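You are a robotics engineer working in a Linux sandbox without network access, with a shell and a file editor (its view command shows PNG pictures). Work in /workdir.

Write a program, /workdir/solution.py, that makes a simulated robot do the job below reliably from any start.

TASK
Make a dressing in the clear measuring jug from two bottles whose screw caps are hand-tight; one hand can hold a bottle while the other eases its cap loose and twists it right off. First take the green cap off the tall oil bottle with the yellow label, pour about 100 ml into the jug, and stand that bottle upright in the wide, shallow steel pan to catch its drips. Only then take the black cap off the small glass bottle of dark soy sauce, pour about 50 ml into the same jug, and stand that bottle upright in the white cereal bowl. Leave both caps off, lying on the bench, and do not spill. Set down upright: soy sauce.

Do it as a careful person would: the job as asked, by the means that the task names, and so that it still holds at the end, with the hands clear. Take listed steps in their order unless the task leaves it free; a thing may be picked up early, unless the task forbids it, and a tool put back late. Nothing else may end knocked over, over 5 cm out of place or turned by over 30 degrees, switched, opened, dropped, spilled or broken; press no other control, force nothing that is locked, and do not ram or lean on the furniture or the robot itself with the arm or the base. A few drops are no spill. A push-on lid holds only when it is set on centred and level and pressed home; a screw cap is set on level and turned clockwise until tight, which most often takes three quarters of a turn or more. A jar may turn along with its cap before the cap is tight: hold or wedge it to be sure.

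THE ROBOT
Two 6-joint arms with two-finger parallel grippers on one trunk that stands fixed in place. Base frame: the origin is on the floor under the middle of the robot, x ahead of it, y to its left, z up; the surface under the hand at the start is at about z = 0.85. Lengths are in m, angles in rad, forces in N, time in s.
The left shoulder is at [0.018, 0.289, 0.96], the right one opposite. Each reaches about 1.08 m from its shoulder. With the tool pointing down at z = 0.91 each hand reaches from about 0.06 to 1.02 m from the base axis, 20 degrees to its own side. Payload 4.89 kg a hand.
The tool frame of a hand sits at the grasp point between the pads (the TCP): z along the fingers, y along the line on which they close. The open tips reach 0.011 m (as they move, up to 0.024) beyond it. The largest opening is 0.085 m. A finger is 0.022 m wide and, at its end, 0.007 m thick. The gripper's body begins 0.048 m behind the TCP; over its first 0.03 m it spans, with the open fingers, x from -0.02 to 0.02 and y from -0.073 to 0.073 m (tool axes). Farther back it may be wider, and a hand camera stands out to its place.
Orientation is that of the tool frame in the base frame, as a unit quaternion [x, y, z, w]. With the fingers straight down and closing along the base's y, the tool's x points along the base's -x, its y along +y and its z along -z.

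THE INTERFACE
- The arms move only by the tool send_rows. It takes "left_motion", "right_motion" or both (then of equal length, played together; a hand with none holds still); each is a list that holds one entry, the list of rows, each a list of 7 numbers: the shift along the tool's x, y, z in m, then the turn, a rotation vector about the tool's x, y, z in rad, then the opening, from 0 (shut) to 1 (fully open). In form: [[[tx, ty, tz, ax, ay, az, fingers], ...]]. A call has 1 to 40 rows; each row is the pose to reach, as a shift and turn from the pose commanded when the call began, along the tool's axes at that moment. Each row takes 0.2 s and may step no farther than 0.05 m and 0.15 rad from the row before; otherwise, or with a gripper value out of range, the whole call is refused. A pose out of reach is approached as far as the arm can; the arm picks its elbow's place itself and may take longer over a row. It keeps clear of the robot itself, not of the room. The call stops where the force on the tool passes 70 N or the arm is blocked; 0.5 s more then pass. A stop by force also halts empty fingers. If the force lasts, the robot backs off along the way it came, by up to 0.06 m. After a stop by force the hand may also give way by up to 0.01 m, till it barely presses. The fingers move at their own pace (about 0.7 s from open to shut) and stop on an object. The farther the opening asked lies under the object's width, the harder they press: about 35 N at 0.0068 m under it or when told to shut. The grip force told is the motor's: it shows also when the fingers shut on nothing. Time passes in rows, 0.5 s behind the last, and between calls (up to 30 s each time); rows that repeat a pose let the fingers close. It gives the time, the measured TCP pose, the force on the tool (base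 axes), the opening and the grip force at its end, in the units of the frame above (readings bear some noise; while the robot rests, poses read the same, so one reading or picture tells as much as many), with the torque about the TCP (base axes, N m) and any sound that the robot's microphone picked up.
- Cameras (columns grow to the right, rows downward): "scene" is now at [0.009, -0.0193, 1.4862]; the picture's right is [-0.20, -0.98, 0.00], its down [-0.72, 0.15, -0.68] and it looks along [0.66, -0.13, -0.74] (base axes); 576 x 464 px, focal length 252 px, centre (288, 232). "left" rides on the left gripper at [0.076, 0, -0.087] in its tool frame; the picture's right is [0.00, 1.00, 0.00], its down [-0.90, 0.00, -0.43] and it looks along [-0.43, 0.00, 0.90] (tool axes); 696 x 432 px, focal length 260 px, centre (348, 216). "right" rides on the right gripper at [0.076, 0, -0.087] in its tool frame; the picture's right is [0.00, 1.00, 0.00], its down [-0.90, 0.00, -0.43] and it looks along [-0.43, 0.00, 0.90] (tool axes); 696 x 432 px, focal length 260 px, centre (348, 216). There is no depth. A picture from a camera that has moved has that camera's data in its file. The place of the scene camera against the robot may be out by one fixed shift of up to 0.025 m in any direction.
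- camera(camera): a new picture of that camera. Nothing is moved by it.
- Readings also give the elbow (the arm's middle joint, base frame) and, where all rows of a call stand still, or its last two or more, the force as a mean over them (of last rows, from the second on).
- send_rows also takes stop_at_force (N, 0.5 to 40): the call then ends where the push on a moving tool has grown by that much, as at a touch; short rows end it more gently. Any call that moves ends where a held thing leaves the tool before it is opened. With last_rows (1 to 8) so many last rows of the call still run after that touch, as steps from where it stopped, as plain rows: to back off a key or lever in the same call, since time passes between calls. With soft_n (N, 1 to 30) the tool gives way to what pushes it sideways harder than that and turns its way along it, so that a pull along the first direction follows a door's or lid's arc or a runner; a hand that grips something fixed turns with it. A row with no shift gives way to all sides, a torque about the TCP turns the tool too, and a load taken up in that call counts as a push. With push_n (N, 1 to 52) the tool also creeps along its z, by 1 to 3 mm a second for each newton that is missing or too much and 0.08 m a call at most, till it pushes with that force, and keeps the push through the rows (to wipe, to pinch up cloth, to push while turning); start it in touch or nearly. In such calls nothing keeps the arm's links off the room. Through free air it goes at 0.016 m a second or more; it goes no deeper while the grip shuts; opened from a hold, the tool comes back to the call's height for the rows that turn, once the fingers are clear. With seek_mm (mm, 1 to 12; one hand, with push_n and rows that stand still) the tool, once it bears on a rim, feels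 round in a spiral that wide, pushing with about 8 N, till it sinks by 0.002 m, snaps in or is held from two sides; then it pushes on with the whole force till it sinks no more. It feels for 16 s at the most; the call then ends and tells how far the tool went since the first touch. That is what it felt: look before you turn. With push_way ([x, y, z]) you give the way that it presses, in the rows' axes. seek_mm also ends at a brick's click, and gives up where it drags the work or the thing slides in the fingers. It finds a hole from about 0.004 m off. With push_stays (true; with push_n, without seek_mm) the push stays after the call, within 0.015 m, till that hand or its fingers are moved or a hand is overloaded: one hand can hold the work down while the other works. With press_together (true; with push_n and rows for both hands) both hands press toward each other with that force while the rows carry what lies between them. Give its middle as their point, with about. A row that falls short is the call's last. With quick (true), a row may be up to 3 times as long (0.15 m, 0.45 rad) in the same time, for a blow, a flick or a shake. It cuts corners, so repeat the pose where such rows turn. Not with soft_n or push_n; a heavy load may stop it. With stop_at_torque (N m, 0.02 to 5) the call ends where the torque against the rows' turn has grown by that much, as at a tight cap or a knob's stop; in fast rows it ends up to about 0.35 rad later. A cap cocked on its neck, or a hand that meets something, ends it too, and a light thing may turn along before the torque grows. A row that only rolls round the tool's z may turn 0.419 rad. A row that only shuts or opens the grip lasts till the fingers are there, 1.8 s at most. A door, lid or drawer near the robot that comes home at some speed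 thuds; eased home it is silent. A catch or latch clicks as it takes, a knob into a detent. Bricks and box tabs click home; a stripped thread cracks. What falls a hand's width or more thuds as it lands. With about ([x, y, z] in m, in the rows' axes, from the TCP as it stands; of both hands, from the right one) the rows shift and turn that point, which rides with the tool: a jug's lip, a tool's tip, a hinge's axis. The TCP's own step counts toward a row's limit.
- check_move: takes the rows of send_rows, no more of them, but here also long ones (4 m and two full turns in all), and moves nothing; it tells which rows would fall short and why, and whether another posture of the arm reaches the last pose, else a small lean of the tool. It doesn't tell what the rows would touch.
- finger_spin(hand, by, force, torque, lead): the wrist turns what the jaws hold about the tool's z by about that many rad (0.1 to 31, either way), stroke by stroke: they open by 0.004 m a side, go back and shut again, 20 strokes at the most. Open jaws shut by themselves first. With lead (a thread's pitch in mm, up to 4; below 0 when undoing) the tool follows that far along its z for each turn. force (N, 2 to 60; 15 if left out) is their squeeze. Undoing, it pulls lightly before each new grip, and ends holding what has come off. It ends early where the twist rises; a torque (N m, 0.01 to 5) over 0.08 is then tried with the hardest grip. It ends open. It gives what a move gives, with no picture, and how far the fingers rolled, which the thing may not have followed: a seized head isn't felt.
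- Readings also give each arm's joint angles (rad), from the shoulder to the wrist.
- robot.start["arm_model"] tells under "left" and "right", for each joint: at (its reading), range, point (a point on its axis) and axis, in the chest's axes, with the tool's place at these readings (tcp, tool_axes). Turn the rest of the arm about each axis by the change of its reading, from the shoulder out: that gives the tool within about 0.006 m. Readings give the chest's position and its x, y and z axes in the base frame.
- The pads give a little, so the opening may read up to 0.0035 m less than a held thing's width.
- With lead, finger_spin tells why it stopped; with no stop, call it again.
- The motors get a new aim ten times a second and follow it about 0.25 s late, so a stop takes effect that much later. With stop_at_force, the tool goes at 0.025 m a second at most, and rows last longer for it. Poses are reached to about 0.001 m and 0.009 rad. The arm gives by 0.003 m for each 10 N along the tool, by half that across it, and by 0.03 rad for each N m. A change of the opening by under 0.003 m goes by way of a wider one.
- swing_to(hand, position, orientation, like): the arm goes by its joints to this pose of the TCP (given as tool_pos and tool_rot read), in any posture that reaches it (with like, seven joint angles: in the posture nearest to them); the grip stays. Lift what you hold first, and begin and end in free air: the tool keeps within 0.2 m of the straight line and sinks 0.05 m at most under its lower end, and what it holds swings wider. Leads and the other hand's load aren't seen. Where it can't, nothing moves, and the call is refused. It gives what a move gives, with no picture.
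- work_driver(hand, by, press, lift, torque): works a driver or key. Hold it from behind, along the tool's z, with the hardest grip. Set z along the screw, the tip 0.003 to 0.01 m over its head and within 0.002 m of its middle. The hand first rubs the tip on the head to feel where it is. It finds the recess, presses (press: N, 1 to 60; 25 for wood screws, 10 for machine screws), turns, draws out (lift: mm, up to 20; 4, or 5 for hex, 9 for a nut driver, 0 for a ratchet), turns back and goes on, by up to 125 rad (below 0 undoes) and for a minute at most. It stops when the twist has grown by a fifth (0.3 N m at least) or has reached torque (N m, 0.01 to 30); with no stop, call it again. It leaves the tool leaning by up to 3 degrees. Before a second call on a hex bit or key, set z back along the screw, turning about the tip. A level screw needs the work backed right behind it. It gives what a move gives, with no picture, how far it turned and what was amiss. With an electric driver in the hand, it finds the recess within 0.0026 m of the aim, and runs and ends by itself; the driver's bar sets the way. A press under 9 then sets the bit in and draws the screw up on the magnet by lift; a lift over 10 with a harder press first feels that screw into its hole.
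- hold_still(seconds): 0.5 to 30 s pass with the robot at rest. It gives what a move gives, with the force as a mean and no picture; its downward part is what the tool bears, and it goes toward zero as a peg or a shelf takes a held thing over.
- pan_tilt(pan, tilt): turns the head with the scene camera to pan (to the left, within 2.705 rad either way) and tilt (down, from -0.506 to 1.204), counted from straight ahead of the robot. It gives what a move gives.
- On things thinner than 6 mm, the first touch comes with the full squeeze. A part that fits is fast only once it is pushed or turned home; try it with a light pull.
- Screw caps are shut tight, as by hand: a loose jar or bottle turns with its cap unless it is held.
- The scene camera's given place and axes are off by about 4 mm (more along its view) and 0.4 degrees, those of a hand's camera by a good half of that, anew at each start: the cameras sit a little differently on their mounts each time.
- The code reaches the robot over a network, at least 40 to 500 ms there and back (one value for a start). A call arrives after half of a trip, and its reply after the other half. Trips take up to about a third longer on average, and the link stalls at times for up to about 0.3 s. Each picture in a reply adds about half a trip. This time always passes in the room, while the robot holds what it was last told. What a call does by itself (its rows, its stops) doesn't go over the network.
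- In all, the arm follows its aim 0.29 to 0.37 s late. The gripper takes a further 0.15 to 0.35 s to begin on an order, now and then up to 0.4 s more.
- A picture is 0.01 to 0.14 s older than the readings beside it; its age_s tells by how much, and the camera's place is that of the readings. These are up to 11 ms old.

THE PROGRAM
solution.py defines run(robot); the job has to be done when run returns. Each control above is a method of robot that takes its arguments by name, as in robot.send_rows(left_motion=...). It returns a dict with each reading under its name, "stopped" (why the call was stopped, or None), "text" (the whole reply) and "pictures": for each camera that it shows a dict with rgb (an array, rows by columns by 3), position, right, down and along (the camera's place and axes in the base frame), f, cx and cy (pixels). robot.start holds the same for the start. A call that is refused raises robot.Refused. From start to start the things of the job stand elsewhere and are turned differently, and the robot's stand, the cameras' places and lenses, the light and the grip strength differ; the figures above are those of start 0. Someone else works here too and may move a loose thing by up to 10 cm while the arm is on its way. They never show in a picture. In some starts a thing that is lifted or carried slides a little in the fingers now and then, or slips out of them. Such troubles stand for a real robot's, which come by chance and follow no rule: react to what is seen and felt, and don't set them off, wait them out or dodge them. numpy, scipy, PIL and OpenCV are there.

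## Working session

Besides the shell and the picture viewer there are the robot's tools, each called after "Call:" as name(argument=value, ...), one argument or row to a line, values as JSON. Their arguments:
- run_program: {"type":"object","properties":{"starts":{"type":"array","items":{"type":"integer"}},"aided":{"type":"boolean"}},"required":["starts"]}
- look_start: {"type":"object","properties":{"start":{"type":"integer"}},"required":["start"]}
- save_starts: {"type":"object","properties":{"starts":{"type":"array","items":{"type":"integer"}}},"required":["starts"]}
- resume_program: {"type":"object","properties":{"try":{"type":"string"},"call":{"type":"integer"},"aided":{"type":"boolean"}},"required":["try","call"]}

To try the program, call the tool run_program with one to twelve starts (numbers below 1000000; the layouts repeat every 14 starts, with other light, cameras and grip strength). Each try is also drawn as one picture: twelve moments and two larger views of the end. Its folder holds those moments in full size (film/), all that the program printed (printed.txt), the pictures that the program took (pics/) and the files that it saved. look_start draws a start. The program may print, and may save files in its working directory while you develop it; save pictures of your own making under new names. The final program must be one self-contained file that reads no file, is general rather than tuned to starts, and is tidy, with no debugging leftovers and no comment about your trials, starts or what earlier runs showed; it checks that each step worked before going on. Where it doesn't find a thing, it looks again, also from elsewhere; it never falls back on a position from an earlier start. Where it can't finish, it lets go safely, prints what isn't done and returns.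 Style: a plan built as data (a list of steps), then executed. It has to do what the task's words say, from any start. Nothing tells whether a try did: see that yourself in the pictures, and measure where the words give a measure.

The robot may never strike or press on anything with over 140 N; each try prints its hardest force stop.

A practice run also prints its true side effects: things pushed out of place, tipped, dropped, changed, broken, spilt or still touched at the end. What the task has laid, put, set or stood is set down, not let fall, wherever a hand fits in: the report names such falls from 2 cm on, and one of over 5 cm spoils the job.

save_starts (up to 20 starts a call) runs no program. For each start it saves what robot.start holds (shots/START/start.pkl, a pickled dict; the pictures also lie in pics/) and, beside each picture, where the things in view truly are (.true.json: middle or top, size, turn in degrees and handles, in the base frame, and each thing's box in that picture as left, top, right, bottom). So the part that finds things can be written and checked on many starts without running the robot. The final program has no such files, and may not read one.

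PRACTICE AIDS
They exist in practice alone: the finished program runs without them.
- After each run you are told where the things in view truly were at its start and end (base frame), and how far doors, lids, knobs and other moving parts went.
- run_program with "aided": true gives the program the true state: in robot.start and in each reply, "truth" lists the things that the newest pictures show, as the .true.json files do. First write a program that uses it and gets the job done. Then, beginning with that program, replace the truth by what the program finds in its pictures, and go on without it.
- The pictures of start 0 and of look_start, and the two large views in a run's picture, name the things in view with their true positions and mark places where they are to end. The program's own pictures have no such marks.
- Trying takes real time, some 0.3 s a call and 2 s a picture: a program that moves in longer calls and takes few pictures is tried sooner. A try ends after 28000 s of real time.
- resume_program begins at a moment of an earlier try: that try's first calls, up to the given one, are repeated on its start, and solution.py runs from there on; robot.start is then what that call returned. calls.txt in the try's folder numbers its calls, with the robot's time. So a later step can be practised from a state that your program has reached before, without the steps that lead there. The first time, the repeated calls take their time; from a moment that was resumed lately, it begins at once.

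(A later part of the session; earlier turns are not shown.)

Call:
run_program(
  starts=[100,101,102,103,104,105,106,107,108,109,110,111],
)

```text
start 100: the program ran to its end; ended at 1057 s after 270 calls; force stops 0; side effects: none; picture: runs/016_start100/film.png
truly, at the start (base frame, m): sunflower oil bottle middle [0.536, 0.1, 0.986], turned 109.0 degrees; measuring jug middle [0.535, -0.36, 0.922], turned -7.0 degrees; shallow pan top [0.781, 0.073, 0.854], turned -30.0 degrees; soy sauce bottle middle [0.36, 0.231, 0.941], turned 147.0 degrees; bowl top [0.635, -0.152, 0.858], turned 90.0 degrees; lid middle [0.36, 0.231, 1.027], turned 147.0 degrees; lid middle [0.536, 0.1, 1.117], turned 109.0 degrees; cereal bowl middle [0.635, -0.152, 0.884], turned 90.0 degrees; rice cooker heat dial middle [0.773, -0.27, 0.902], turned to 210.0 degrees (shut 210.0, open 0.0); rice cooker lid middle [0.903, -0.27, 1.065], turned -90.0 degrees; mug middle [0.68, -0.52, 0.897], turned -120.0 degrees
truly, at the end (base frame, m): sunflower oil bottle middle [0.782, 0.073, 0.99], turned 88.0 degrees; measuring jug middle [0.535, -0.36, 0.922], turned -7.0 degrees; shallow pan top [0.781, 0.073, 0.854], turned -30.0 degrees; soy sauce bottle middle [0.634, -0.15, 0.949], turned 103.0 degrees; bowl top [0.635, -0.152, 0.858], turned 91.0 degrees; spray bottle trigger middle [0.87, 0.437, 1.075], turned to -0.0 degrees (shut 0.0, open 20.0); used noodle cup middle [0.57, 0.31, 0.902], turned -90.0 degrees; kitchen scale middle [0.66, 0.48, 0.859], turned -90.0 degrees
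truly, parts that move: rice cooker heat dial turns from 210 (shut) to 0 (open) degrees: 210 at the start, 210 to 210 on the way, 210 at the end; microwave power dial turns from 0 (shut) to 180 (open) degrees: 180 at the start, 180 to 180 on the way, 180 at the end; spray bottle trigger turns from 0 (shut) to 20 (open) degrees: -0 at the start, -0 to -0 on the way, -0 at the end; kitchen scale tare button slides from 0 (shut) to 2 (open) mm: -0 at the start, -0 to -0 on the way, -0 at the end; kettle lid turns from 0 (shut) to 82 (open) degrees: -0 at the start, -0 to -0 on the way, -0 at the end; dial turns from 0 (shut) to 355 (open) degrees: 0 at the start, 0 to 0 on the way, 0 at the end; kettle switch turns from 0 (shut) to 14 (open) degrees: 0 at the start, 0 to 0 on the way, 0 at the end
poured about 103 ml from the oil bottle
poured about 48 ml from the soy sauce bottle
the dressing is made

start 101: the program ran to its end; ended at 1093 s after 288 calls; force stops 0; side effects: none; picture: runs/016_start101/film.png
truly, at the start (base frame, m): sunflower oil bottle middle [0.509, 0.105, 0.986], turned -125.0 degrees; measuring jug middle [0.453, -0.313, 0.922], turned -98.0 degrees; shallow pan top [0.722, 0.079, 0.854], turned 8.0 degrees; soy sauce bottle middle [0.276, 0.145, 0.941], turned -167.0 degrees; bowl top [0.664, -0.245, 0.858], turned -172.0 degrees; lid middle [0.509, 0.105, 1.117], turned -125.0 degrees; lid middle [0.276, 0.145, 1.027], turned -167.0 degrees
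truly, at the end (base frame, m): sunflower oil bottle middle [0.725, 0.078, 0.99], turned -86.0 degrees; measuring jug middle [0.453, -0.313, 0.922], turned -98.0 degrees; shallow pan top [0.722, 0.079, 0.854], turned 8.0 degrees; soy sauce bottle middle [0.667, -0.243, 0.949], turned 168.0 degrees; bowl top [0.664, -0.245, 0.858], turned -172.0 degrees; spray bottle trigger middle [0.87, 0.437, 1.075], turned to -0.0 degrees (shut 0.0, open 20.0); used noodle cup middle [0.57, 0.31, 0.902], turned -90.0 degrees
truly, parts that move: microwave power dial turns from 0 (shut) to 180 (open) degrees: 180 at the start, 180 to 180 on the way, 180 at the end; rice cooker heat dial turns from 210 (shut) to 0 (open) degrees: 210 at the start, 210 to 210 on the way, 210 at the end; spray bottle trigger turns from 0 (shut) to 20 (open) degrees: -0 at the start, -0 to -0 on the way, -0 at the end; kitchen scale tare button slides from 0 (shut) to 2 (open) mm: -0 at the start, -0 to -0 on the way, -0 at the end; left stock cupboard door turns from 0 (shut) to 108 (open) degrees: 0 at the start, 0 to 0 on the way, 0 at the end; kettle lid turns from 0 (shut) to 82 (open) degrees: -0 at the start, -0 to -0 on the way, -0 at the end; kettle switch turns from 0 (shut) to 14 (open) degrees: 0 at the start, 0 to 0 on the way, 0 at the end
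poured about 99 ml from the oil bottle
poured about 49 ml from the soy sauce bottle
the dressing is made

start 102: the program ran to its end; ended at 1022 s after 277 calls; force stops 0; side effects: none; picture: runs/016_start102/film.png
truly, at the start (base frame, m): sunflower oil bottle middle [0.614, 0.089, 0.986], turned -93.0 degrees; measuring jug middle [0.538, -0.275, 0.922], turned -96.0 degrees; shallow pan top [0.881, 0.24, 0.854], turned 148.0 degrees; soy sauce bottle middle [0.484, 0.339, 0.941], turned 12.0 degrees; bowl top [0.719, -0.277, 0.858], turned -76.0 degrees; lid middle [0.614, 0.089, 1.117], turned -93.0 degrees; lid middle [0.484, 0.339, 1.027], turned 12.0 degrees
truly, at the end (base frame, m): sunflower oil bottle middle [0.878, 0.236, 0.99], turned -73.0 degrees; measuring jug middle [0.538, -0.275, 0.922], turned -96.0 degrees; shallow pan top [0.881, 0.24, 0.854], turned 148.0 degrees; soy sauce bottle middle [0.715, -0.276, 0.949], turned -55.0 degrees; bowl top [0.719, -0.277, 0.858], turned -76.0 degrees; spray bottle trigger middle [0.92, 0.486, 1.075], turned to -0.0 degrees (shut 0.0, open 20.0); used noodle cup middle [0.62, 0.36, 0.902], turned -90.0 degrees
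truly, parts that move: spray bottle trigger turns from 0 (shut) to 20 (open) degrees: -0 at the start, -0 to -0 on the way, -0 at the end; kitchen scale tare button slides from 0 (shut) to 2 (open) mm: -0 at the start, -0 to -0 on the way, -0 at the end; rice cooker heat dial turns from 210 (shut) to 0 (open) degrees: 210 at the start, 210 to 210 on the way, 210 at the end; dial turns from 0 (shut) to 355 (open) degrees: 0 at the start, 0 to 0 on the way, 0 at the end; kettle lid turns from 0 (shut) to 82 (open) degrees: -0 at the start, -0 to -0 on the way, -0 at the end; kettle switch turns from 0 (shut) to 14 (open) degrees: 0 at the start, 0 to 0 on the way, 0 at the end
poured about 105 ml from the oil bottle
poured about 49 ml from the soy sauce bottle
the dressing is made

start 103: the program ran to its end; ended at 1163 s after 315 calls; force stops 0; side effects: none; picture: runs/016_start103/film.png
truly, at the start (base frame, m): sunflower oil bottle middle [0.48, 0.107, 0.986], turned 80.0 degrees; measuring jug middle [0.446, -0.166, 0.922], turned 177.0 degrees; shallow pan top [0.72, 0.188, 0.854], turned -45.0 degrees; soy sauce bottle middle [0.381, 0.286, 0.941], turned -85.0 degrees; bowl top [0.661, -0.177, 0.858], turned 46.0 degrees; lid middle [0.48, 0.107, 1.117], turned 80.0 degrees; lid middle [0.381, 0.286, 1.027], turned -85.0 degrees; used noodle cup middle [0.57, 0.41, 0.902], turned -90.0 degrees
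truly, at the end (base frame, m): sunflower oil bottle middle [0.721, 0.184, 0.99], turned 110.0 degrees; measuring jug middle [0.446, -0.166, 0.922], turned 177.0 degrees; soy sauce bottle middle [0.659, -0.178, 0.949], turned -163.0 degrees; bowl top [0.661, -0.177, 0.858], turned 46.0 degrees; spray bottle trigger middle [0.87, 0.536, 1.075], turned to -0.0 degrees (shut 0.0, open 20.0); used noodle cup middle [0.57, 0.41, 0.902], turned -90.0 degrees; lid middle [0.499, -0.448, 0.859], turned 100.0 degrees
truly, parts that move: spray bottle trigger turns from 0 (shut) to 20 (open) degrees: -0 at the start, -0 to -0 on the way, -0 at the end; kettle lid turns from 0 (shut) to 82 (open) degrees: -0 at the start, -0 to -0 on the way, -0 at the end; rice cooker heat dial turns from 210 (shut) to 0 (open) degrees: 210 at the start, 210 to 210 on the way, 210 at the end; kettle switch turns from 0 (shut) to 14 (open) degrees: 0 at the start, 0 to 0 on the way, 0 at the end; kitchen scale tare button slides from 0 (shut) to 2 (open) mm: -0 at the start, -0 to -0 on the way, -0 at the end
poured about 96 ml from the oil bottle
poured about 48 ml from the soy sauce bottle
the dressing is made

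start 104: the program ran to its end; ended at 1057 s after 277 calls; force stops 0; side effects: none; picture: runs/016_start104/film.png
truly, at the start (base frame, m): sunflower oil bottle middle [0.523, 0.018, 0.986], turned -119.0 degrees; measuring jug middle [0.511, -0.147, 0.922], turned -89.0 degrees; shallow pan top [0.92, 0.227, 0.854], turned 174.0 degrees; soy sauce bottle middle [0.489, 0.301, 0.941], turned -35.0 degrees; bowl top [0.683, -0.055, 0.858], turned -86.0 degrees; lid middle [0.523, 0.018, 1.117], turned -119.0 degrees; lid middle [0.489, 0.301, 1.027], turned -35.0 degrees
truly, at the end (base frame, m): sunflower oil bottle middle [0.919, 0.227, 0.99], turned -80.0 degrees; measuring jug middle [0.511, -0.147, 0.922], turned -89.0 degrees; shallow pan top [0.92, 0.227, 0.854], turned 174.0 degrees; soy sauce bottle middle [0.685, -0.057, 0.949], turned -93.0 degrees; bowl top [0.683, -0.055, 0.858], turned -86.0 degrees; spray bottle trigger middle [0.87, 0.536, 1.075], turned to -0.0 degrees (shut 0.0, open 20.0); used noodle cup middle [0.57, 0.41, 0.902], turned -90.0 degrees
truly, parts that move: spray bottle trigger turns from 0 (shut) to 20 (open) degrees: -0 at the start, -0 to -0 on the way, -0 at the end; kettle lid turns from 0 (shut) to 82 (open) degrees: -0 at the start, -0 to -0 on the way, -0 at the end; rice cooker heat dial turns from 210 (shut) to 0 (open) degrees: 210 at the start, 210 to 210 on the way, 210 at the end; left stock cupboard door turns from 0 (shut) to 108 (open) degrees: 0 at the start, 0 to 0 on the way, 0 at the end; dial turns from 0 (shut) to 355 (open) degrees: 0 at the start, 0 to 0 on the way, 0 at the end; kitchen scale tare button slides from 0 (shut) to 2 (open) mm: -0 at the start, -0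 to -0 on the way, -0 at the end; kettle switch turns from 0 (shut) to 14 (open) degrees: 0 at the start, 0 to 0 on the way, 0 at the end
poured about 102 ml from the oil bottle
poured about 48 ml from the soy sauce bottle
the dressing is made

start 105: the program ran to its end; ended at 1173 s after 309 calls; force stops 0; side effects: none; picture: runs/016_start105/film.png
truly, at the start (base frame, m): sunflower oil bottle middle [0.513, 0.04, 0.986], turned 69.0 degrees; measuring jug middle [0.495, -0.193, 0.922], turned -176.0 degrees; shallow pan top [0.798, 0.135, 0.854], turned -41.0 degrees; soy sauce bottle middle [0.346, 0.149, 0.941], turned -128.0 degrees; bowl top [0.716, -0.263, 0.858], turned 135.0 degrees; lid middle [0.513, 0.04, 1.117], turned 69.0 degrees; lid middle [0.346, 0.149, 1.027], turned -128.0 degrees; used noodle cup middle [0.62, 0.36, 0.902], turned -90.0 degrees; kitchen scale tare button middle [0.624, 0.475, 0.869], slid to -0.0 (shut 0.0, open 0.002)
truly, at the end (base frame, m): sunflower oil bottle middle [0.8, 0.126, 0.99], turned 96.0 degrees; measuring jug middle [0.495, -0.193, 0.922], turned -176.0 degrees; shallow pan top [0.798, 0.135, 0.854], turned -41.0 degrees; soy sauce bottle middle [0.718, -0.268, 0.949], turned 171.0 degrees; bowl top [0.716, -0.263, 0.858], turned 135.0 degrees; spray bottle trigger middle [0.92, 0.487, 1.075], turned to -0.0 degrees (shut 0.0, open 20.0); used noodle cup middle [0.62, 0.36, 0.902], turned -90.0 degrees
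truly, parts that move: kitchen scale tare button slides from 0 (shut) to 2 (open) mm: -0 at the start, -0 to -0 on the way, -0 at the end; spray bottle trigger turns from 0 (shut) to 20 (open) degrees: -0 at the start, -0 to -0 on the way, -0 at the end; rice cooker heat dial turns from 210 (shut) to 0 (open) degrees: 210 at the start, 210 to 210 on the way, 210 at the end; kettle lid turns from 0 (shut) to 82 (open) degrees: -0 at the start, -0 to -0 on the way, -0 at the end; kettle switch turns from 0 (shut) to 14 (open) degrees: 0 at the start, 0 to 0 on the way, 0 at the end
poured about 98 ml from the oil bottle
poured about 48 ml from the soy sauce bottle
the dressing is made

start 106: the program ran to its end; ended at 1057 s after 284 calls; force stops 0; side effects: none; picture: runs/016_start106/film.png
truly, at the start (base frame, m): sunflower oil bottle middle [0.637, 0.172, 0.986], turned 86.0 degrees; measuring jug middle [0.52, -0.19, 0.922], turned -129.0 degrees; shallow pan top [0.935, 0.315, 0.854], turned 19.0 degrees; soy sauce bottle middle [0.398, 0.216, 0.941], turned -143.0 degrees; bowl top [0.72, -0.12, 0.858], turned -90.0 degrees; lid middle [0.398, 0.216, 1.027], turned -143.0 degrees; lid middle [0.637, 0.172, 1.117], turned 86.0 degrees; used noodle cup middle [0.62, 0.41, 0.902], turned -90.0 degrees
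truly, at the end (base frame, m): sunflower oil bottle middle [0.937, 0.313, 0.99], turned 119.0 degrees; measuring jug middle [0.52, -0.19, 0.922], turned -129.0 degrees; shallow pan top [0.935, 0.315, 0.854], turned 19.0 degrees; soy sauce bottle middle [0.719, -0.122, 0.949], turned 147.0 degrees; bowl top [0.72, -0.12, 0.858], turned -90.0 degrees; used noodle cup middle [0.62, 0.41, 0.902], turned -90.0 degrees; spray bottle trigger middle [0.92, 0.536, 1.075], turned to -0.0 degrees (shut 0.0, open 20.0)
truly, parts that move: kettle lid turns from 0 (shut) to 82 (open) degrees: -0 at the start, -0 to -0 on the way, -0 at the end; spray bottle trigger turns from 0 (shut) to 20 (open) degrees: -0 at the start, -0 to -0 on the way, -0 at the end; kitchen scale tare button slides from 0 (shut) to 2 (open) mm: -0 at the start, -0 to -0 on the way, -0 at the end; rice cooker heat dial turns from 210 (shut) to 0 (open) degrees: 210 at the start, 210 to 210 on the way, 210 at the end; right stock cupboard door turns from 0 (shut) to 108 (open) degrees: 0 at the start, 0 to 0 on the way, 0 at the end; dial turns from 0 (shut) to 355 (open) degrees: 0 at the start, 0 to 0 on the way, 0 at the end; kettle switch turns from 0 (shut) to 14 (open) degrees: 0 at the start, 0 to 0 on the way, 0 at the end
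poured about 106 ml from the oil bottle
poured about 48 ml from the soy sauce bottle
the dressing is made

start 107: the program ran to its end; ended at 1061 s after 285 calls; force stops 0; side effects: none; picture: runs/016_start107/film.png
truly, at the start (base frame, m): sunflower oil bottle middle [0.594, 0.118, 0.986], turned 21.0 degrees; measuring jug middle [0.529, -0.337, 0.922], turned 70.0 degrees; shallow pan top [0.793, 0.15, 0.854], turned 18.0 degrees; soy sauce bottle middle [0.388, 0.232, 0.941], turned 180.0 degrees; bowl top [0.725, -0.253, 0.858], turned -175.0 degrees; lid middle [0.388, 0.232, 1.027], turned 180.0 degrees; lid middle [0.594, 0.118, 1.117], turned 21.0 degrees
truly, at the end (base frame, m): sunflower oil bottle middle [0.793, 0.152, 0.99], turned 13.0 degrees; measuring jug middle [0.529, -0.337, 0.922], turned 70.0 degrees; shallow pan top [0.793, 0.15, 0.854], turned 18.0 degrees; soy sauce bottle middle [0.724, -0.249, 0.949], turned 117.0 degrees; bowl top [0.725, -0.253, 0.858], turned -175.0 degrees; spray bottle trigger middle [0.92, 0.436, 1.075], turned to -0.0 degrees (shut 0.0, open 20.0); used noodle cup middle [0.62, 0.31, 0.902], turned -90.0 degrees
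truly, parts that move: rice cooker heat dial turns from 210 (shut) to 0 (open) degrees: 210 at the start, 210 to 210 on the way, 210 at the end; spray bottle trigger turns from 0 (shut) to 20 (open) degrees: -0 at the start, -0 to -0 on the way, -0 at the end; kitchen scale tare button slides from 0 (shut) to 2 (open) mm: -0 at the start, -0 to -0 on the way, -0 at the end; kettle lid turns from 0 (shut) to 82 (open) degrees: -0 at the start, -0 to -0 on the way, -0 at the end; kettle switch turns from 0 (shut) to 14 (open) degrees: 0 at the start, 0 to 0 on the way, 0 at the end; dial turns from 0 (shut) to 355 (open) degrees: 0 at the start, 0 to 0 on the way, 0 at the end
poured about 99 ml from the oil bottle
poured about 48 ml from the soy sauce bottle
the dressing is made

start 108: the program ran to its end; ended at 1707 s after 398 calls; force stops 0; side effects: none; picture: runs/016_start108/film.png
truly, at the start (base frame, m): sunflower oil bottle middle [0.522, 0.121, 0.986], turned -107.0 degrees; measuring jug middle [0.472, -0.153, 0.922], turned 50.0 degrees; shallow pan top [0.757, 0.155, 0.854], turned 97.0 degrees; soy sauce bottle middle [0.384, 0.248, 0.941], turned -59.0 degrees; bowl top [0.67, -0.17, 0.858], turned -90.0 degrees; lid middle [0.522, 0.121, 1.117], turned -107.0 degrees; lid middle [0.384, 0.248, 1.027], turned -59.0 degrees
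truly, at the end (base frame, m): sunflower oil bottle middle [0.477, 0.026, 0.986], turned -105.0 degrees; measuring jug middle [0.472, -0.153, 0.922], turned 50.0 degrees; shallow pan top [0.757, 0.155, 0.854], turned 97.0 degrees; soy sauce bottle middle [0.384, 0.248, 0.941], turned -59.0 degrees; bowl top [0.67, -0.17, 0.858], turned -90.0 degrees; spray bottle trigger middle [0.87, 0.486, 1.075], turned to -0.0 degrees (shut 0.0, open 20.0); lid middle [0.384, 0.248, 1.027], turned -59.0 degrees; used noodle cup middle [0.57, 0.36, 0.902], turned -90.0 degrees
truly, parts that move: spray bottle trigger turns from 0 (shut) to 20 (open) degrees: -0 at the start, -0 to -0 on the way, -0 at the end; kettle lid turns from 0 (shut) to 82 (open) degrees: -0 at the start, -0 to -0 on the way, -0 at the end; rice cooker heat dial turns from 210 (shut) to 0 (open) degrees: 210 at the start, 210 to 210 on the way, 210 at the end; kitchen scale tare button slides from 0 (shut) to 2 (open) mm: -0 at the start, -0 to -0 on the way, -0 at the end; left stock cupboard door turns from 0 (shut) to 108 (open) degrees: 0 at the start, 0 to 0 on the way, 0 at the end
pour 100 ml of oil into the jug: only about 24 ml have run out
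pour 100 ml of oil into the jug: only about 34 ml have run out
pour 100 ml of oil into the jug: only about 42 ml have run out
pour 100 ml of oil into the jug: only about 49 ml have run out
not done: pour 100 ml of oil into the jug; stand the oil bottle in the pan; take the black cap off the soy sauce bottle; lay the black cap on the bench; pour 50 ml of soy sauce into the jug; stand the soy sauce bottle in the bowl; take the hands away

start 109: the program ran to its end; ended at 1018 s after 276 calls; force stops 0; side effects: none; picture: runs/016_start109/film.png
truly, at the start (base frame, m): sunflower oil bottle middle [0.512, -0.03, 0.986], turned 28.0 degrees; measuring jug middle [0.477, -0.295, 0.922], turned -81.0 degrees; shallow pan top [0.818, 0.121, 0.854], turned -16.0 degrees; soy sauce bottle middle [0.48, 0.232, 0.941], turned -56.0 degrees; bowl top [0.662, -0.198, 0.858], turned 96.0 degrees; lid middle [0.512, -0.03, 1.117], turned 28.0 degrees; lid middle [0.48, 0.232, 1.027], turned -56.0 degrees; used noodle cup middle [0.57, 0.31, 0.902], turned -90.0 degrees; cereal bowl middle [0.662, -0.198, 0.884], turned 96.0 degrees
truly, at the end (base frame, m): sunflower oil bottle middle [0.813, 0.119, 0.99], turned 105.0 degrees; measuring jug middle [0.477, -0.295, 0.922], turned -81.0 degrees; soy sauce bottle middle [0.66, -0.198, 0.949], turned -111.0 degrees; bowl top [0.662, -0.198, 0.858], turned 96.0 degrees; spray bottle trigger middle [0.87, 0.436, 1.075], turned to -0.0 degrees (shut 0.0, open 20.0); used noodle cup middle [0.57, 0.31, 0.902], turned -90.0 degrees; kitchen scale middle [0.66, 0.48, 0.859], turned -90.0 degrees
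truly, parts that move: microwave power dial turns from 0 (shut) to 180 (open) degrees: 180 at the start, 180 to 180 on the way, 180 at the end; rice cooker heat dial turns from 210 (shut) to 0 (open) degrees: 210 at the start, 210 to 210 on the way, 210 at the end; spray bottle trigger turns from 0 (shut) to 20 (open) degrees: -0 at the start, -0 to -0 on the way, -0 at the end; left stock cupboard door turns from 0 (shut) to 108 (open) degrees: 0 at the start, 0 to 0 on the way, 0 at the end; kitchen scale tare button slides from 0 (shut) to 2 (open) mm: -0 at the start, -0 to -0 on the way, -0 at the end; kettle switch turns from 0 (shut) to 14 (open) degrees: 0 at the start, 0 to 0 on the way, 0 at the end; kettle lid turns from 0 (shut) to 82 (open) degrees: -0 at the start, -0 to -0 on the way, -0 at the end
poured about 103 ml from the oil bottle
poured about 49 ml from the soy sauce bottle
the dressing is made

start 110: the program ran to its end; ended at 1091 s after 301 calls; force stops 0; side effects: none; picture: runs/016_start110/film.png
truly, at the start (base frame, m): sunflower oil bottle middle [0.5, 0.021, 0.986], turned -110.0 degrees; measuring jug middle [0.48, -0.145, 0.922], turned -90.0 degrees; shallow pan top [0.93, 0.191, 0.854], turned 56.0 degrees; soy sauce bottle middle [0.342, 0.157, 0.941], turned -76.0 degrees; bowl top [0.643, -0.205, 0.858], turned -171.0 degrees; lid middle [0.5, 0.021, 1.117], turned -110.0 degrees; lid middle [0.342, 0.157, 1.027], turned -76.0 degrees
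truly, at the end (base frame, m): sunflower oil bottle middle [0.93, 0.191, 0.99], turned -95.0 degrees; measuring jug middle [0.48, -0.145, 0.922], turned -90.0 degrees; shallow pan top [0.93, 0.191, 0.854], turned 56.0 degrees; soy sauce bottle middle [0.64, -0.205, 0.949], turned -162.0 degrees; bowl top [0.643, -0.205, 0.858], turned -171.0 degrees; spray bottle trigger middle [0.87, 0.537, 1.075], turned to -0.0 degrees (shut 0.0, open 20.0); used noodle cup middle [0.57, 0.41, 0.902], turned -90.0 degrees
truly, parts that move: kettle lid turns from 0 (shut) to 82 (open) degrees: -0 at the start, -0 to -0 on the way, -0 at the end; rice cooker heat dial turns from 210 (shut) to 0 (open) degrees: 210 at the start, 210 to 210 on the way, 210 at the end; spray bottle trigger turns from 0 (shut) to 20 (open) degrees: -0 at the start, -0 to -0 on the way, -0 at the end; left stock cupboard door turns from 0 (shut) to 108 (open) degrees: 0 at the start, 0 to 0 on the way, 0 at the end; kitchen scale tare button slides from 0 (shut) to 2 (open) mm: -0 at the start, -0 to -0 on the way, -0 at the end; kettle switch turns from 0 (shut) to 14 (open) degrees: 0 at the start, 0 to 0 on the way, 0 at the end
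poured about 99 ml from the oil bottle
poured about 48 ml from the soy sauce bottle
the dressing is made

start 111: the program ran to its end; ended at 1105 s after 316 calls; force stops 0; side effects: none; picture: runs/016_start111/film.png
truly, at the start (base frame, m): sunflower oil bottle middle [0.488, 0.087, 0.986], turned -60.0 degrees; measuring jug middle [0.46, -0.149, 0.922], turned -79.0 degrees; shallow pan top [0.907, 0.059, 0.854], turned -106.0 degrees; soy sauce bottle middle [0.428, 0.209, 0.941], turned 51.0 degrees; bowl top [0.644, -0.284, 0.858], turned -88.0 degrees; lid middle [0.488, 0.087, 1.117], turned -60.0 degrees; lid middle [0.428, 0.209, 1.027], turned 51.0 degrees
truly, at the end (base frame, m): sunflower oil bottle middle [0.912, 0.062, 0.99], turned -17.0 degrees; measuring jug middle [0.46, -0.149, 0.922], turned -79.0 degrees; shallow pan top [0.907, 0.059, 0.854], turned -106.0 degrees; soy sauce bottle middle [0.642, -0.289, 0.949], turned -33.0 degrees; bowl top [0.644, -0.284, 0.858], turned -88.0 degrees; spray bottle trigger middle [0.87, 0.486, 1.075], turned to -0.0 degrees (shut 0.0, open 20.0); used noodle cup middle [0.57, 0.36, 0.902], turned -90.0 degrees
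truly, parts that move: kettle lid turns from 0 (shut) to 82 (open) degrees: -0 at the start, -0 to -0 on the way, -0 at the end; rice cooker heat dial turns from 210 (shut) to 0 (open) degrees: 210 at the start, 210 to 210 on the way, 210 at the end; spray bottle trigger turns from 0 (shut) to 20 (open) degrees: -0 at the start, -0 to -0 on the way, -0 at the end; kitchen scale tare button slides from 0 (shut) to 2 (open) mm: -0 at the start, -0 to -0 on the way, -0 at the end; kettle switch turns from 0 (shut) to 14 (open) degrees: 0 at the start, 0 to 0 on the way, 0 at the end
poured about 101 ml from the oil bottle
poured about 48 ml from the soy sauce bottle
the dressing is made
```

View /workdir/runs/016_start108/film.png

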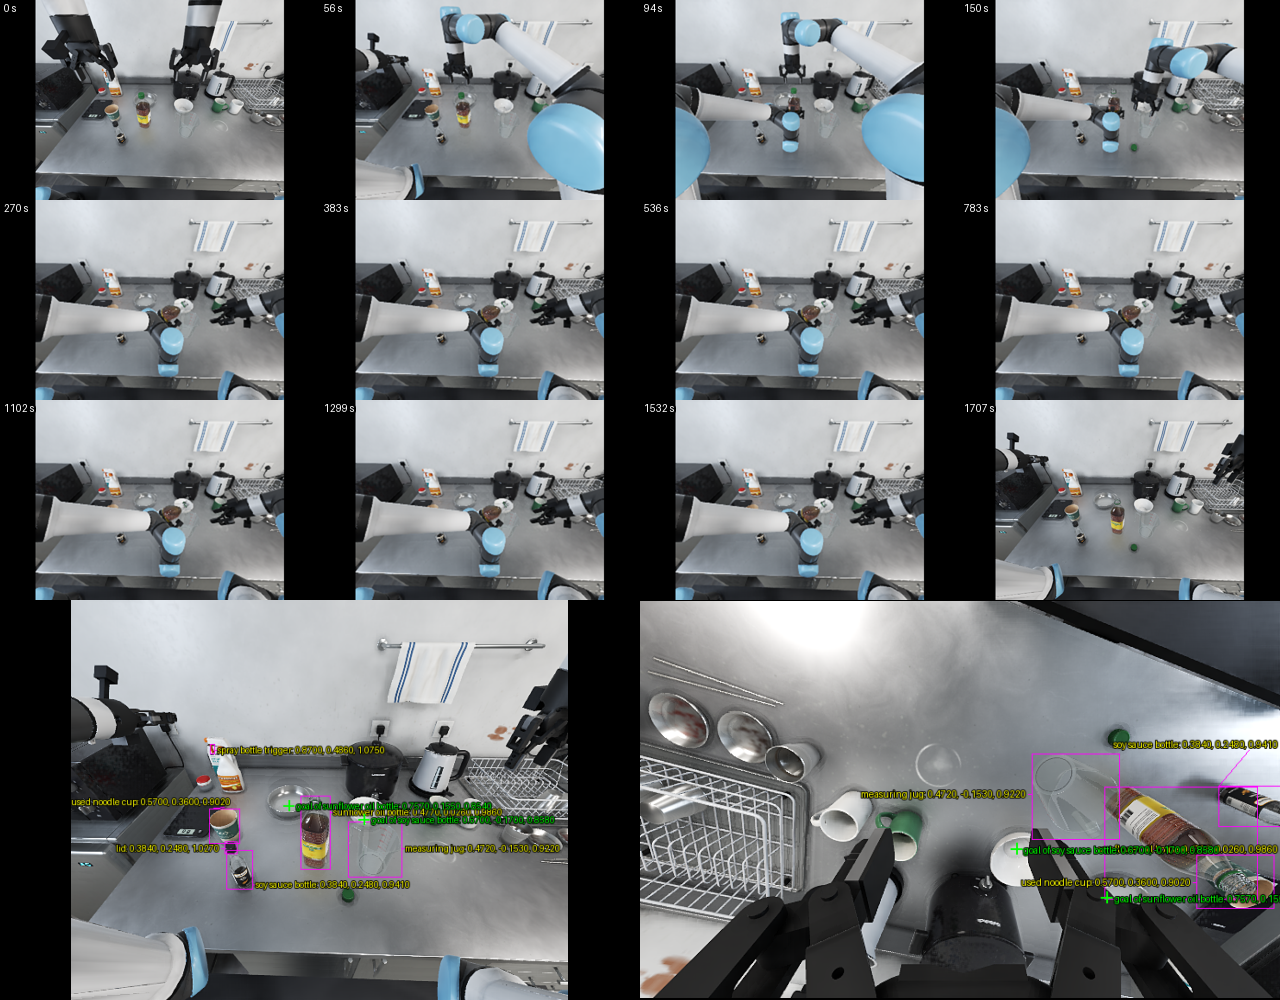

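```bash
cd /workdir/runs/016_start108; ls; ls pics | tr '\n' ' '; sed -n 40,135p calls.txt | cut -c1-200; cat ../../dev/level.py
```

```text
calls.txt
film
film.png
pics
printed.txt
solution.py
000_left.json 000_left.png 000_right.json 000_right.png 000_scene.json 000_scene.png 002_right.json 002_right.png 004_left.json 004_left.png 007_left.json 007_left.png 009_right.json 009_right.png 012_right.json 012_right.png 014_left.json 014_left.png 019_right.json 019_right.png 024_right.json 024_right.png 028_right.json 028_right.png 031_right.json 031_right.png 063_right.json 063_right.png 065_right.json 065_right.png 066_left.json 066_left.png 068_left.json 068_left.png 071_right.json 071_right.png 073_left.json 073_left.png 075_right.json 075_right.png 079_right.json 079_right.png 244_right.json 244_right.png 245_left.json 245_left.png 246_left.json 246_left.png 248_right.json 248_right.png 250_left.json 250_left.png 252_right.json 252_right.png 255_right.json 255_right.png 313_right.json 313_right.png 314_left.json 314_left.png 315_left.json 315_left.png 317_right.json 317_right.png 319_left.json 319_left.png 321_right.json 321_right.png 324_right.json 324_right.png 381_right.json 381_right.png 382_left.json 382_left.png 383_left.json 383_left.png 385_right.json 385_right.png 386_left.json 386_left.png 388_right.json 388_right.png 391_right.json 391_right.png 446_left.json 446_left.png 40 124.8 s send_rows
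41 131.9 s send_rows
42 136.1 s send_rows
43 137.6 s send_rows
44 139.8 s send_rows
45 146.4 s send_rows
46 149.4 s send_rows
47 149.6 s camera
48 153.0 s send_rows
49 153.2 s camera
50 153.9 s camera
51 155.8 s send_rows
52 156.0 s camera
53 160.0 s send_rows
54 160.1 s camera
55 163.0 s send_rows
56 163.2 s camera
57 165.1 s send_rows
58 165.3 s camera
59 170.0 s send_rows
60 171.8 s send_rows
61 172.0 s camera
62 173.5 s send_rows
63 204.2 s hold_still
64 205.2 s send_rows
65 235.9 s hold_still
66 236.8 s send_rows
67 241.5 s hold_still
68 242.5 s send_rows
69 247.2 s hold_still
70 248.1 s send_rows
71 252.8 s hold_still
72 253.8 s send_rows
73 258.4 s hold_still
74 259.4 s send_rows
75 264.1 s hold_still
76 265.1 s send_rows
77 269.8 s hold_still
78 270.7 s send_rows
79 275.4 s hold_still
80 276.3 s send_rows
81 281.0 s hold_still
82 282.0 s send_rows
83 286.8 s hold_still
84 287.7 s send_rows
85 292.4 s hold_still
86 293.4 s send_rows
87 298.0 s hold_still
88 299.0 s send_rows
89 303.7 s hold_still
90 304.7 s send_rows
91 309.4 s hold_still
92 310.3 s send_rows
93 315.0 s hold_still
94 316.1 s send_rows
95 320.7 s hold_still
96 321.7 s send_rows
97 326.4 s hold_still
98 327.4 s send_rows
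99 332.0 s hold_still
100 333.0 s send_rows
101 337.7 s hold_still
102 338.6 s send_rows
103 343.3 s hold_still
104 344.3 s send_rows
105 349.0 s hold_still
106 350.0 s send_rows
107 354.6 s hold_still
108 355.6 s send_rows
109 360.3 s hold_still
110 361.3 s send_rows
111 366.0 s hold_still
112 367.0 s send_rows
113 371.6 s hold_still
114 372.6 s send_rows
115 377.3 s hold_still
116 378.3 s send_rows
117 383.1 s hold_still
118 384.1 s send_rows
119 388.7 s hold_still
120 389.7 s send_rows
121 394.4 s hold_still
122 395.3 s send_rows
123 400.0 s hold_still
124 401.0 s send_rows
125 405.6 s hold_still
126 406.6 s send_rows
127 411.3 s hold_still
128 412.3 s send_rows
129 416.9 s hold_still
130 417.9 s send_rows
131 422.6 s hold_still
132 423.6 s send_rows
133 428.2 s hold_still
134 429.2 s send_rows
135 433.9 s hold_still
"""Side views of the jug from the logged pictures: after the oil (k=1) and after the soy (k=2)."""
import sys; sys.path.insert(0,'/workdir/dev')
import glob,pickle,re,numpy as np,vis,cv2
from PIL import Image
ims=[]; K=int(sys.argv[2])
for d in sorted(glob.glob('/workdir/runs/'+sys.argv[1])):
    L=open(d+'/log.txt').read(); pours=[(int(m[1]),int(m[2])) for m in re.finditer(r'#(\d+) PRINT poured about (\d+)',L)]
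    best=None
    for f in sorted(glob.glob(d+'/v[0-9]*.pkl')):
        n=int(f[-7:-4]); k=sum(n>a for a,_ in pours)
        if k!=K: continue
        p,hid,T=pickle.load(open(f,'rb'))
        p={**p,**{q:np.array(p[q]) for q in('position','right','down','along')}}
        c=T['jug'][0][:2]; e=np.array([*c,.865])-p['position']; uv=vis.proj(p,[*c,.865]); sl=np.degrees(np.arctan2(np.hypot(*e[:2]),-e[2]))
        free=(25<uv[0]<670 and 20<uv[1]<240) or (abs(uv[0]-348)<70 and uv[1]<330 and len(hid))
        q=np.sin(np.radians(sl))/np.linalg.norm(e)
        if e@p['along']>0 and free and len(hid) and (best is None or q>best[0]): best=(q,sl,n,p,c,np.linalg.norm(e))
    if best is None: continue
    q,sl,n,p,c,dist=best
    print(d[-2:],n,'slant %.0f dist %.2f'%(sl,dist),pours)
    e=np.array([*c,0])-p['position']*np.array([1,1,0]); e/=np.linalg.norm(e)
    im=vis.sideview(p,c-e[:2]*.049,(-.07,.07),(-.02,.1),.00035); cv2.putText(im,f'{d[-2:]} {K}',(300,20),0,.6,(255,255,0)); ims.append(im)
while len(ims)%4: ims.append(ims[0]*0)
Image.fromarray(np.vstack([np.hstack(ims[i:i+4]) for i in range(0,len(ims),4)])).save('/workdir/m%d.png'%K)
```

```bash
cd /workdir/runs/016_start108 && python3 -c "
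from PIL import Image,ImageDraw
import json
fs=['071_right','079_right','255_right','391_right','073_left','446_left']
W=Image.new('RGB',(696*2,432*3))
for i,f in enumerate(fs):
    im=Image.open('pics/'+f+'.png').convert('RGB'); ImageDraw.Draw(im).text((5,5),f,fill=(255,255,0)); W.paste(im,(696*(i%2),432*(i//2)))
W.save('/workdir/m.png')
"; cat pics/079_right.json; echo; ls film; awk '{print $1,$2,$4}' calls.txt | sed -n '135,240p' | tr '\n' ';'
```

```text
{"position": [0.3455, -0.3646, 1.0999], "right": [-0.8694, 0.4941, -0.0041], "down": [0.1869, 0.3365, 0.9229], "along": [0.4574, 0.8016, -0.3849], "f": 260.3, "cx": 348.0, "cy": 216.0, "age_s": 0.02}
00_0s.png
01_56s.png
02_94s.png
03_150s.png
04_270s.png
05_383s.png
06_536s.png
07_783s.png
08_1102s.png
09_1299s.png
10_1532s.png
11_1707s.png
135 433.9 hold_still;136 435.1 send_rows;137 439.7 hold_still;138 440.7 send_rows;139 445.4 hold_still;140 446.4 send_rows;141 451.1 hold_still;142 452.1 send_rows;143 456.7 hold_still;144 457.7 send_rows;145 462.4 hold_still;146 463.4 send_rows;147 468.1 hold_still;148 469.1 send_rows;149 473.9 hold_still;150 474.8 send_rows;151 479.5 hold_still;152 480.5 send_rows;153 485.1 hold_still;154 486.1 send_rows;155 490.8 hold_still;156 491.8 send_rows;157 496.4 hold_still;158 497.4 send_rows;159 502.1 hold_still;160 503.0 send_rows;161 507.7 hold_still;162 508.7 send_rows;163 513.4 hold_still;164 514.4 send_rows;165 519.0 hold_still;166 520.0 send_rows;167 524.7 hold_still;168 525.7 send_rows;169 530.4 hold_still;170 531.4 send_rows;171 536.0 hold_still;172 537.0 send_rows;173 541.7 hold_still;174 542.6 send_rows;175 547.3 hold_still;176 548.2 send_rows;177 552.9 hold_still;178 553.9 send_rows;179 558.6 hold_still;180 559.5 send_rows;181 564.4 hold_still;182 565.3 send_rows;183 570.0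 hold_still;184 571.0 send_rows;185 575.6 hold_still;186 576.7 send_rows;187 581.4 hold_still;188 582.4 send_rows;189 587.0 hold_still;190 588.0 send_rows;191 592.7 hold_still;192 593.6 send_rows;193 598.3 hold_still;194 599.3 send_rows;195 629.9 hold_still;196 630.9 send_rows;197 661.5 hold_still;198 662.5 send_rows;199 693.2 hold_still;200 694.1 send_rows;201 724.8 hold_still;202 729.0 send_rows;203 730.7 hold_still;204 733.7 send_rows;205 733.9 camera;206 734.6 camera;207 735.0 camera;208 739.0 send_rows;209 739.2 camera;210 741.1 send_rows;211 741.3 camera;212 743.2 send_rows;213 743.4 camera;214 748.7 send_rows;215 750.1 send_rows;216 750.3 camera;217 751.8 send_rows;218 782.4 hold_still;219 783.4 send_rows;220 814.1 hold_still;221 815.1 send_rows;222 819.8 hold_still;223 820.8 send_rows;224 825.4 hold_still;225 826.4 send_rows;226 831.1 hold_still;227 832.0 send_rows;228 836.7 hold_still;229 837.7 send_rows;230 842.3 hold_still;231 843.3 send_rows;232 848.0 hold_still;233 848.9 send_rows;234 853.6 hold_still;235 854.5 send_rows;236 859.2 hold_still;237 860.1 send_rows;238 864.8 hold_still;239 865.8 send_rows;240 870.4 hold_still;
```

View /workdir/m.png

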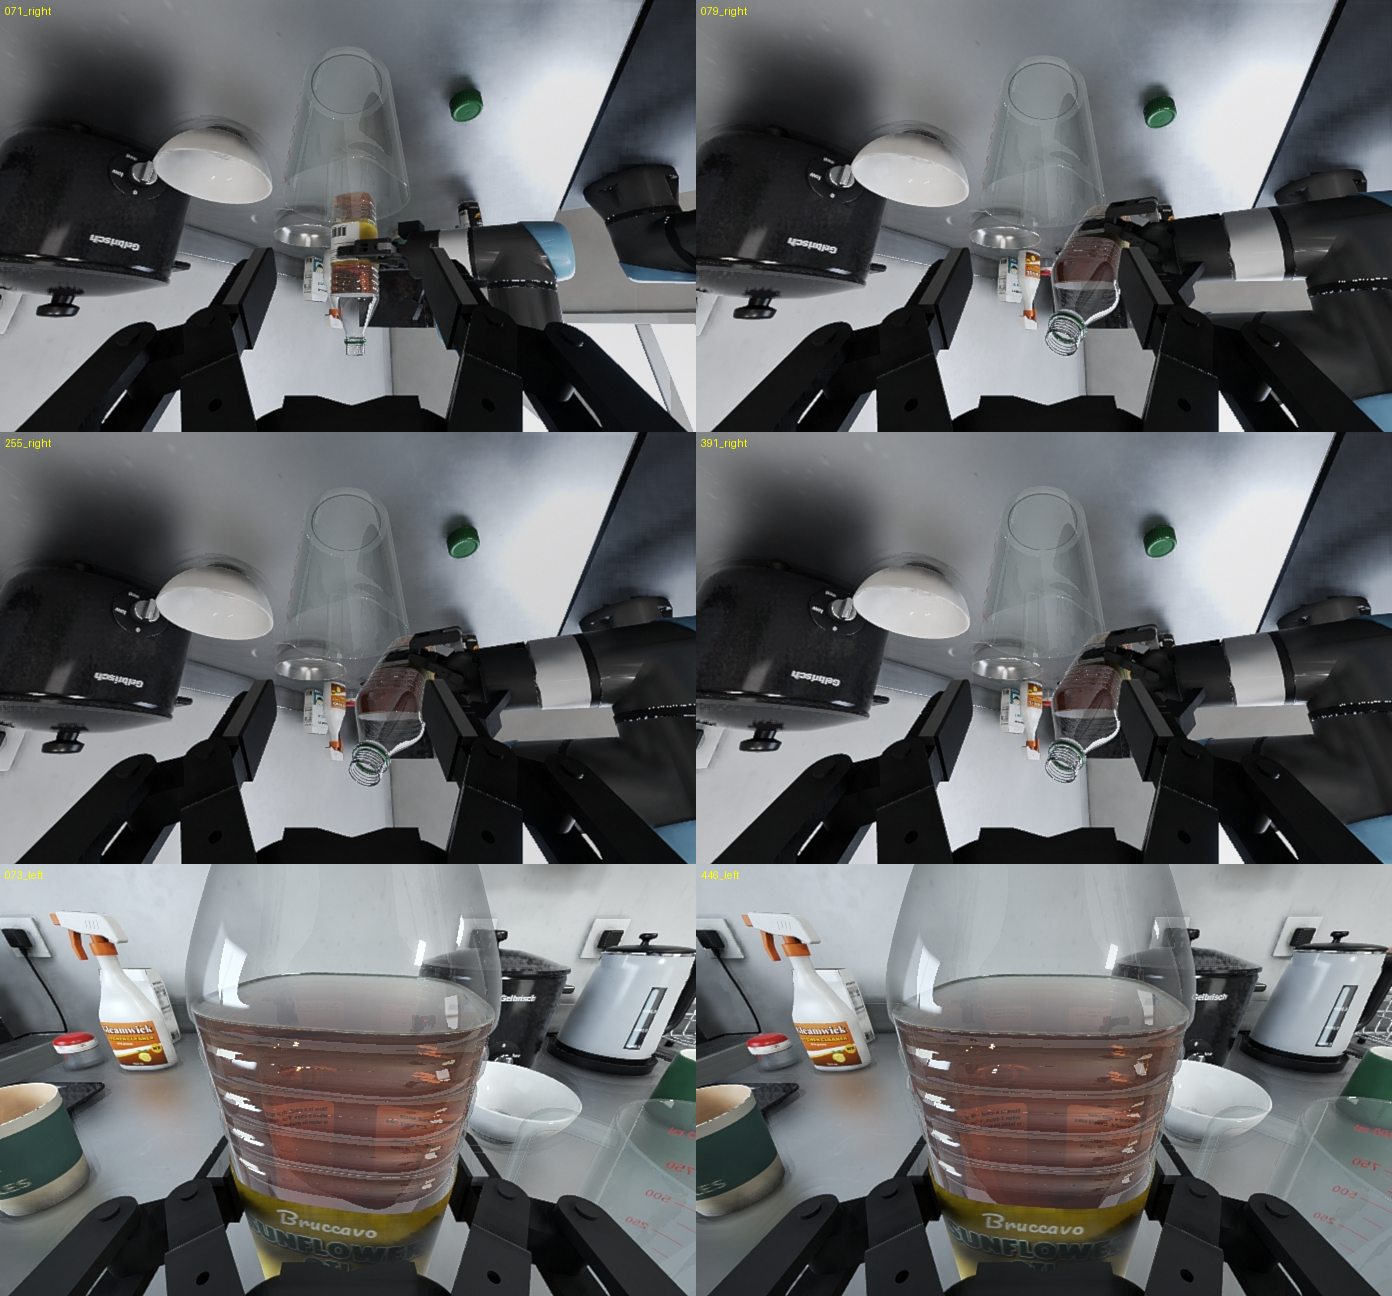

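```bash
cd /workdir/runs/016_start108 && python3 -c "
from PIL import Image,ImageDraw
import glob
fs=sorted(glob.glob('film/*'))[4:11]
W=Image.new('RGB',(480*3,400*3))
for i,f in enumerate(fs):
    im=Image.open(f).convert('RGB'); w,h=im.size; im=im.crop((int(w*.35),int(h*.42),int(w*.77),int(h*.87))).resize((480,400),Image.LANCZOS); ImageDraw.Draw(im).text((5,5),f+str((w,h)),fill=(255,0,0)); W.paste(im,(480*(i%3),400*(i//3)))
W.save('/workdir/m.png')
"; cat pics/073_left.json; echo; cat pics/066_left.json
```

```text
{"position": [0.3789, 0.038, 1.0894], "right": [0.0007, -1.0, -0.0008], "down": [-0.4889, 0.0003, -0.8724], "along": [0.8724, 0.001, -0.4889], "f": 260.3, "cx": 348.0, "cy": 216.0, "age_s": 0.023}
{"position": [0.4874, 0.0534, 1.0478], "right": [0.0016, -1.0, 0.0005], "down": [-0.4938, -0.0012, -0.8696], "along": [0.8696, 0.0011, -0.4938], "f": 260.3, "cx": 348.0, "cy": 216.0, "age_s": 0.017}
```

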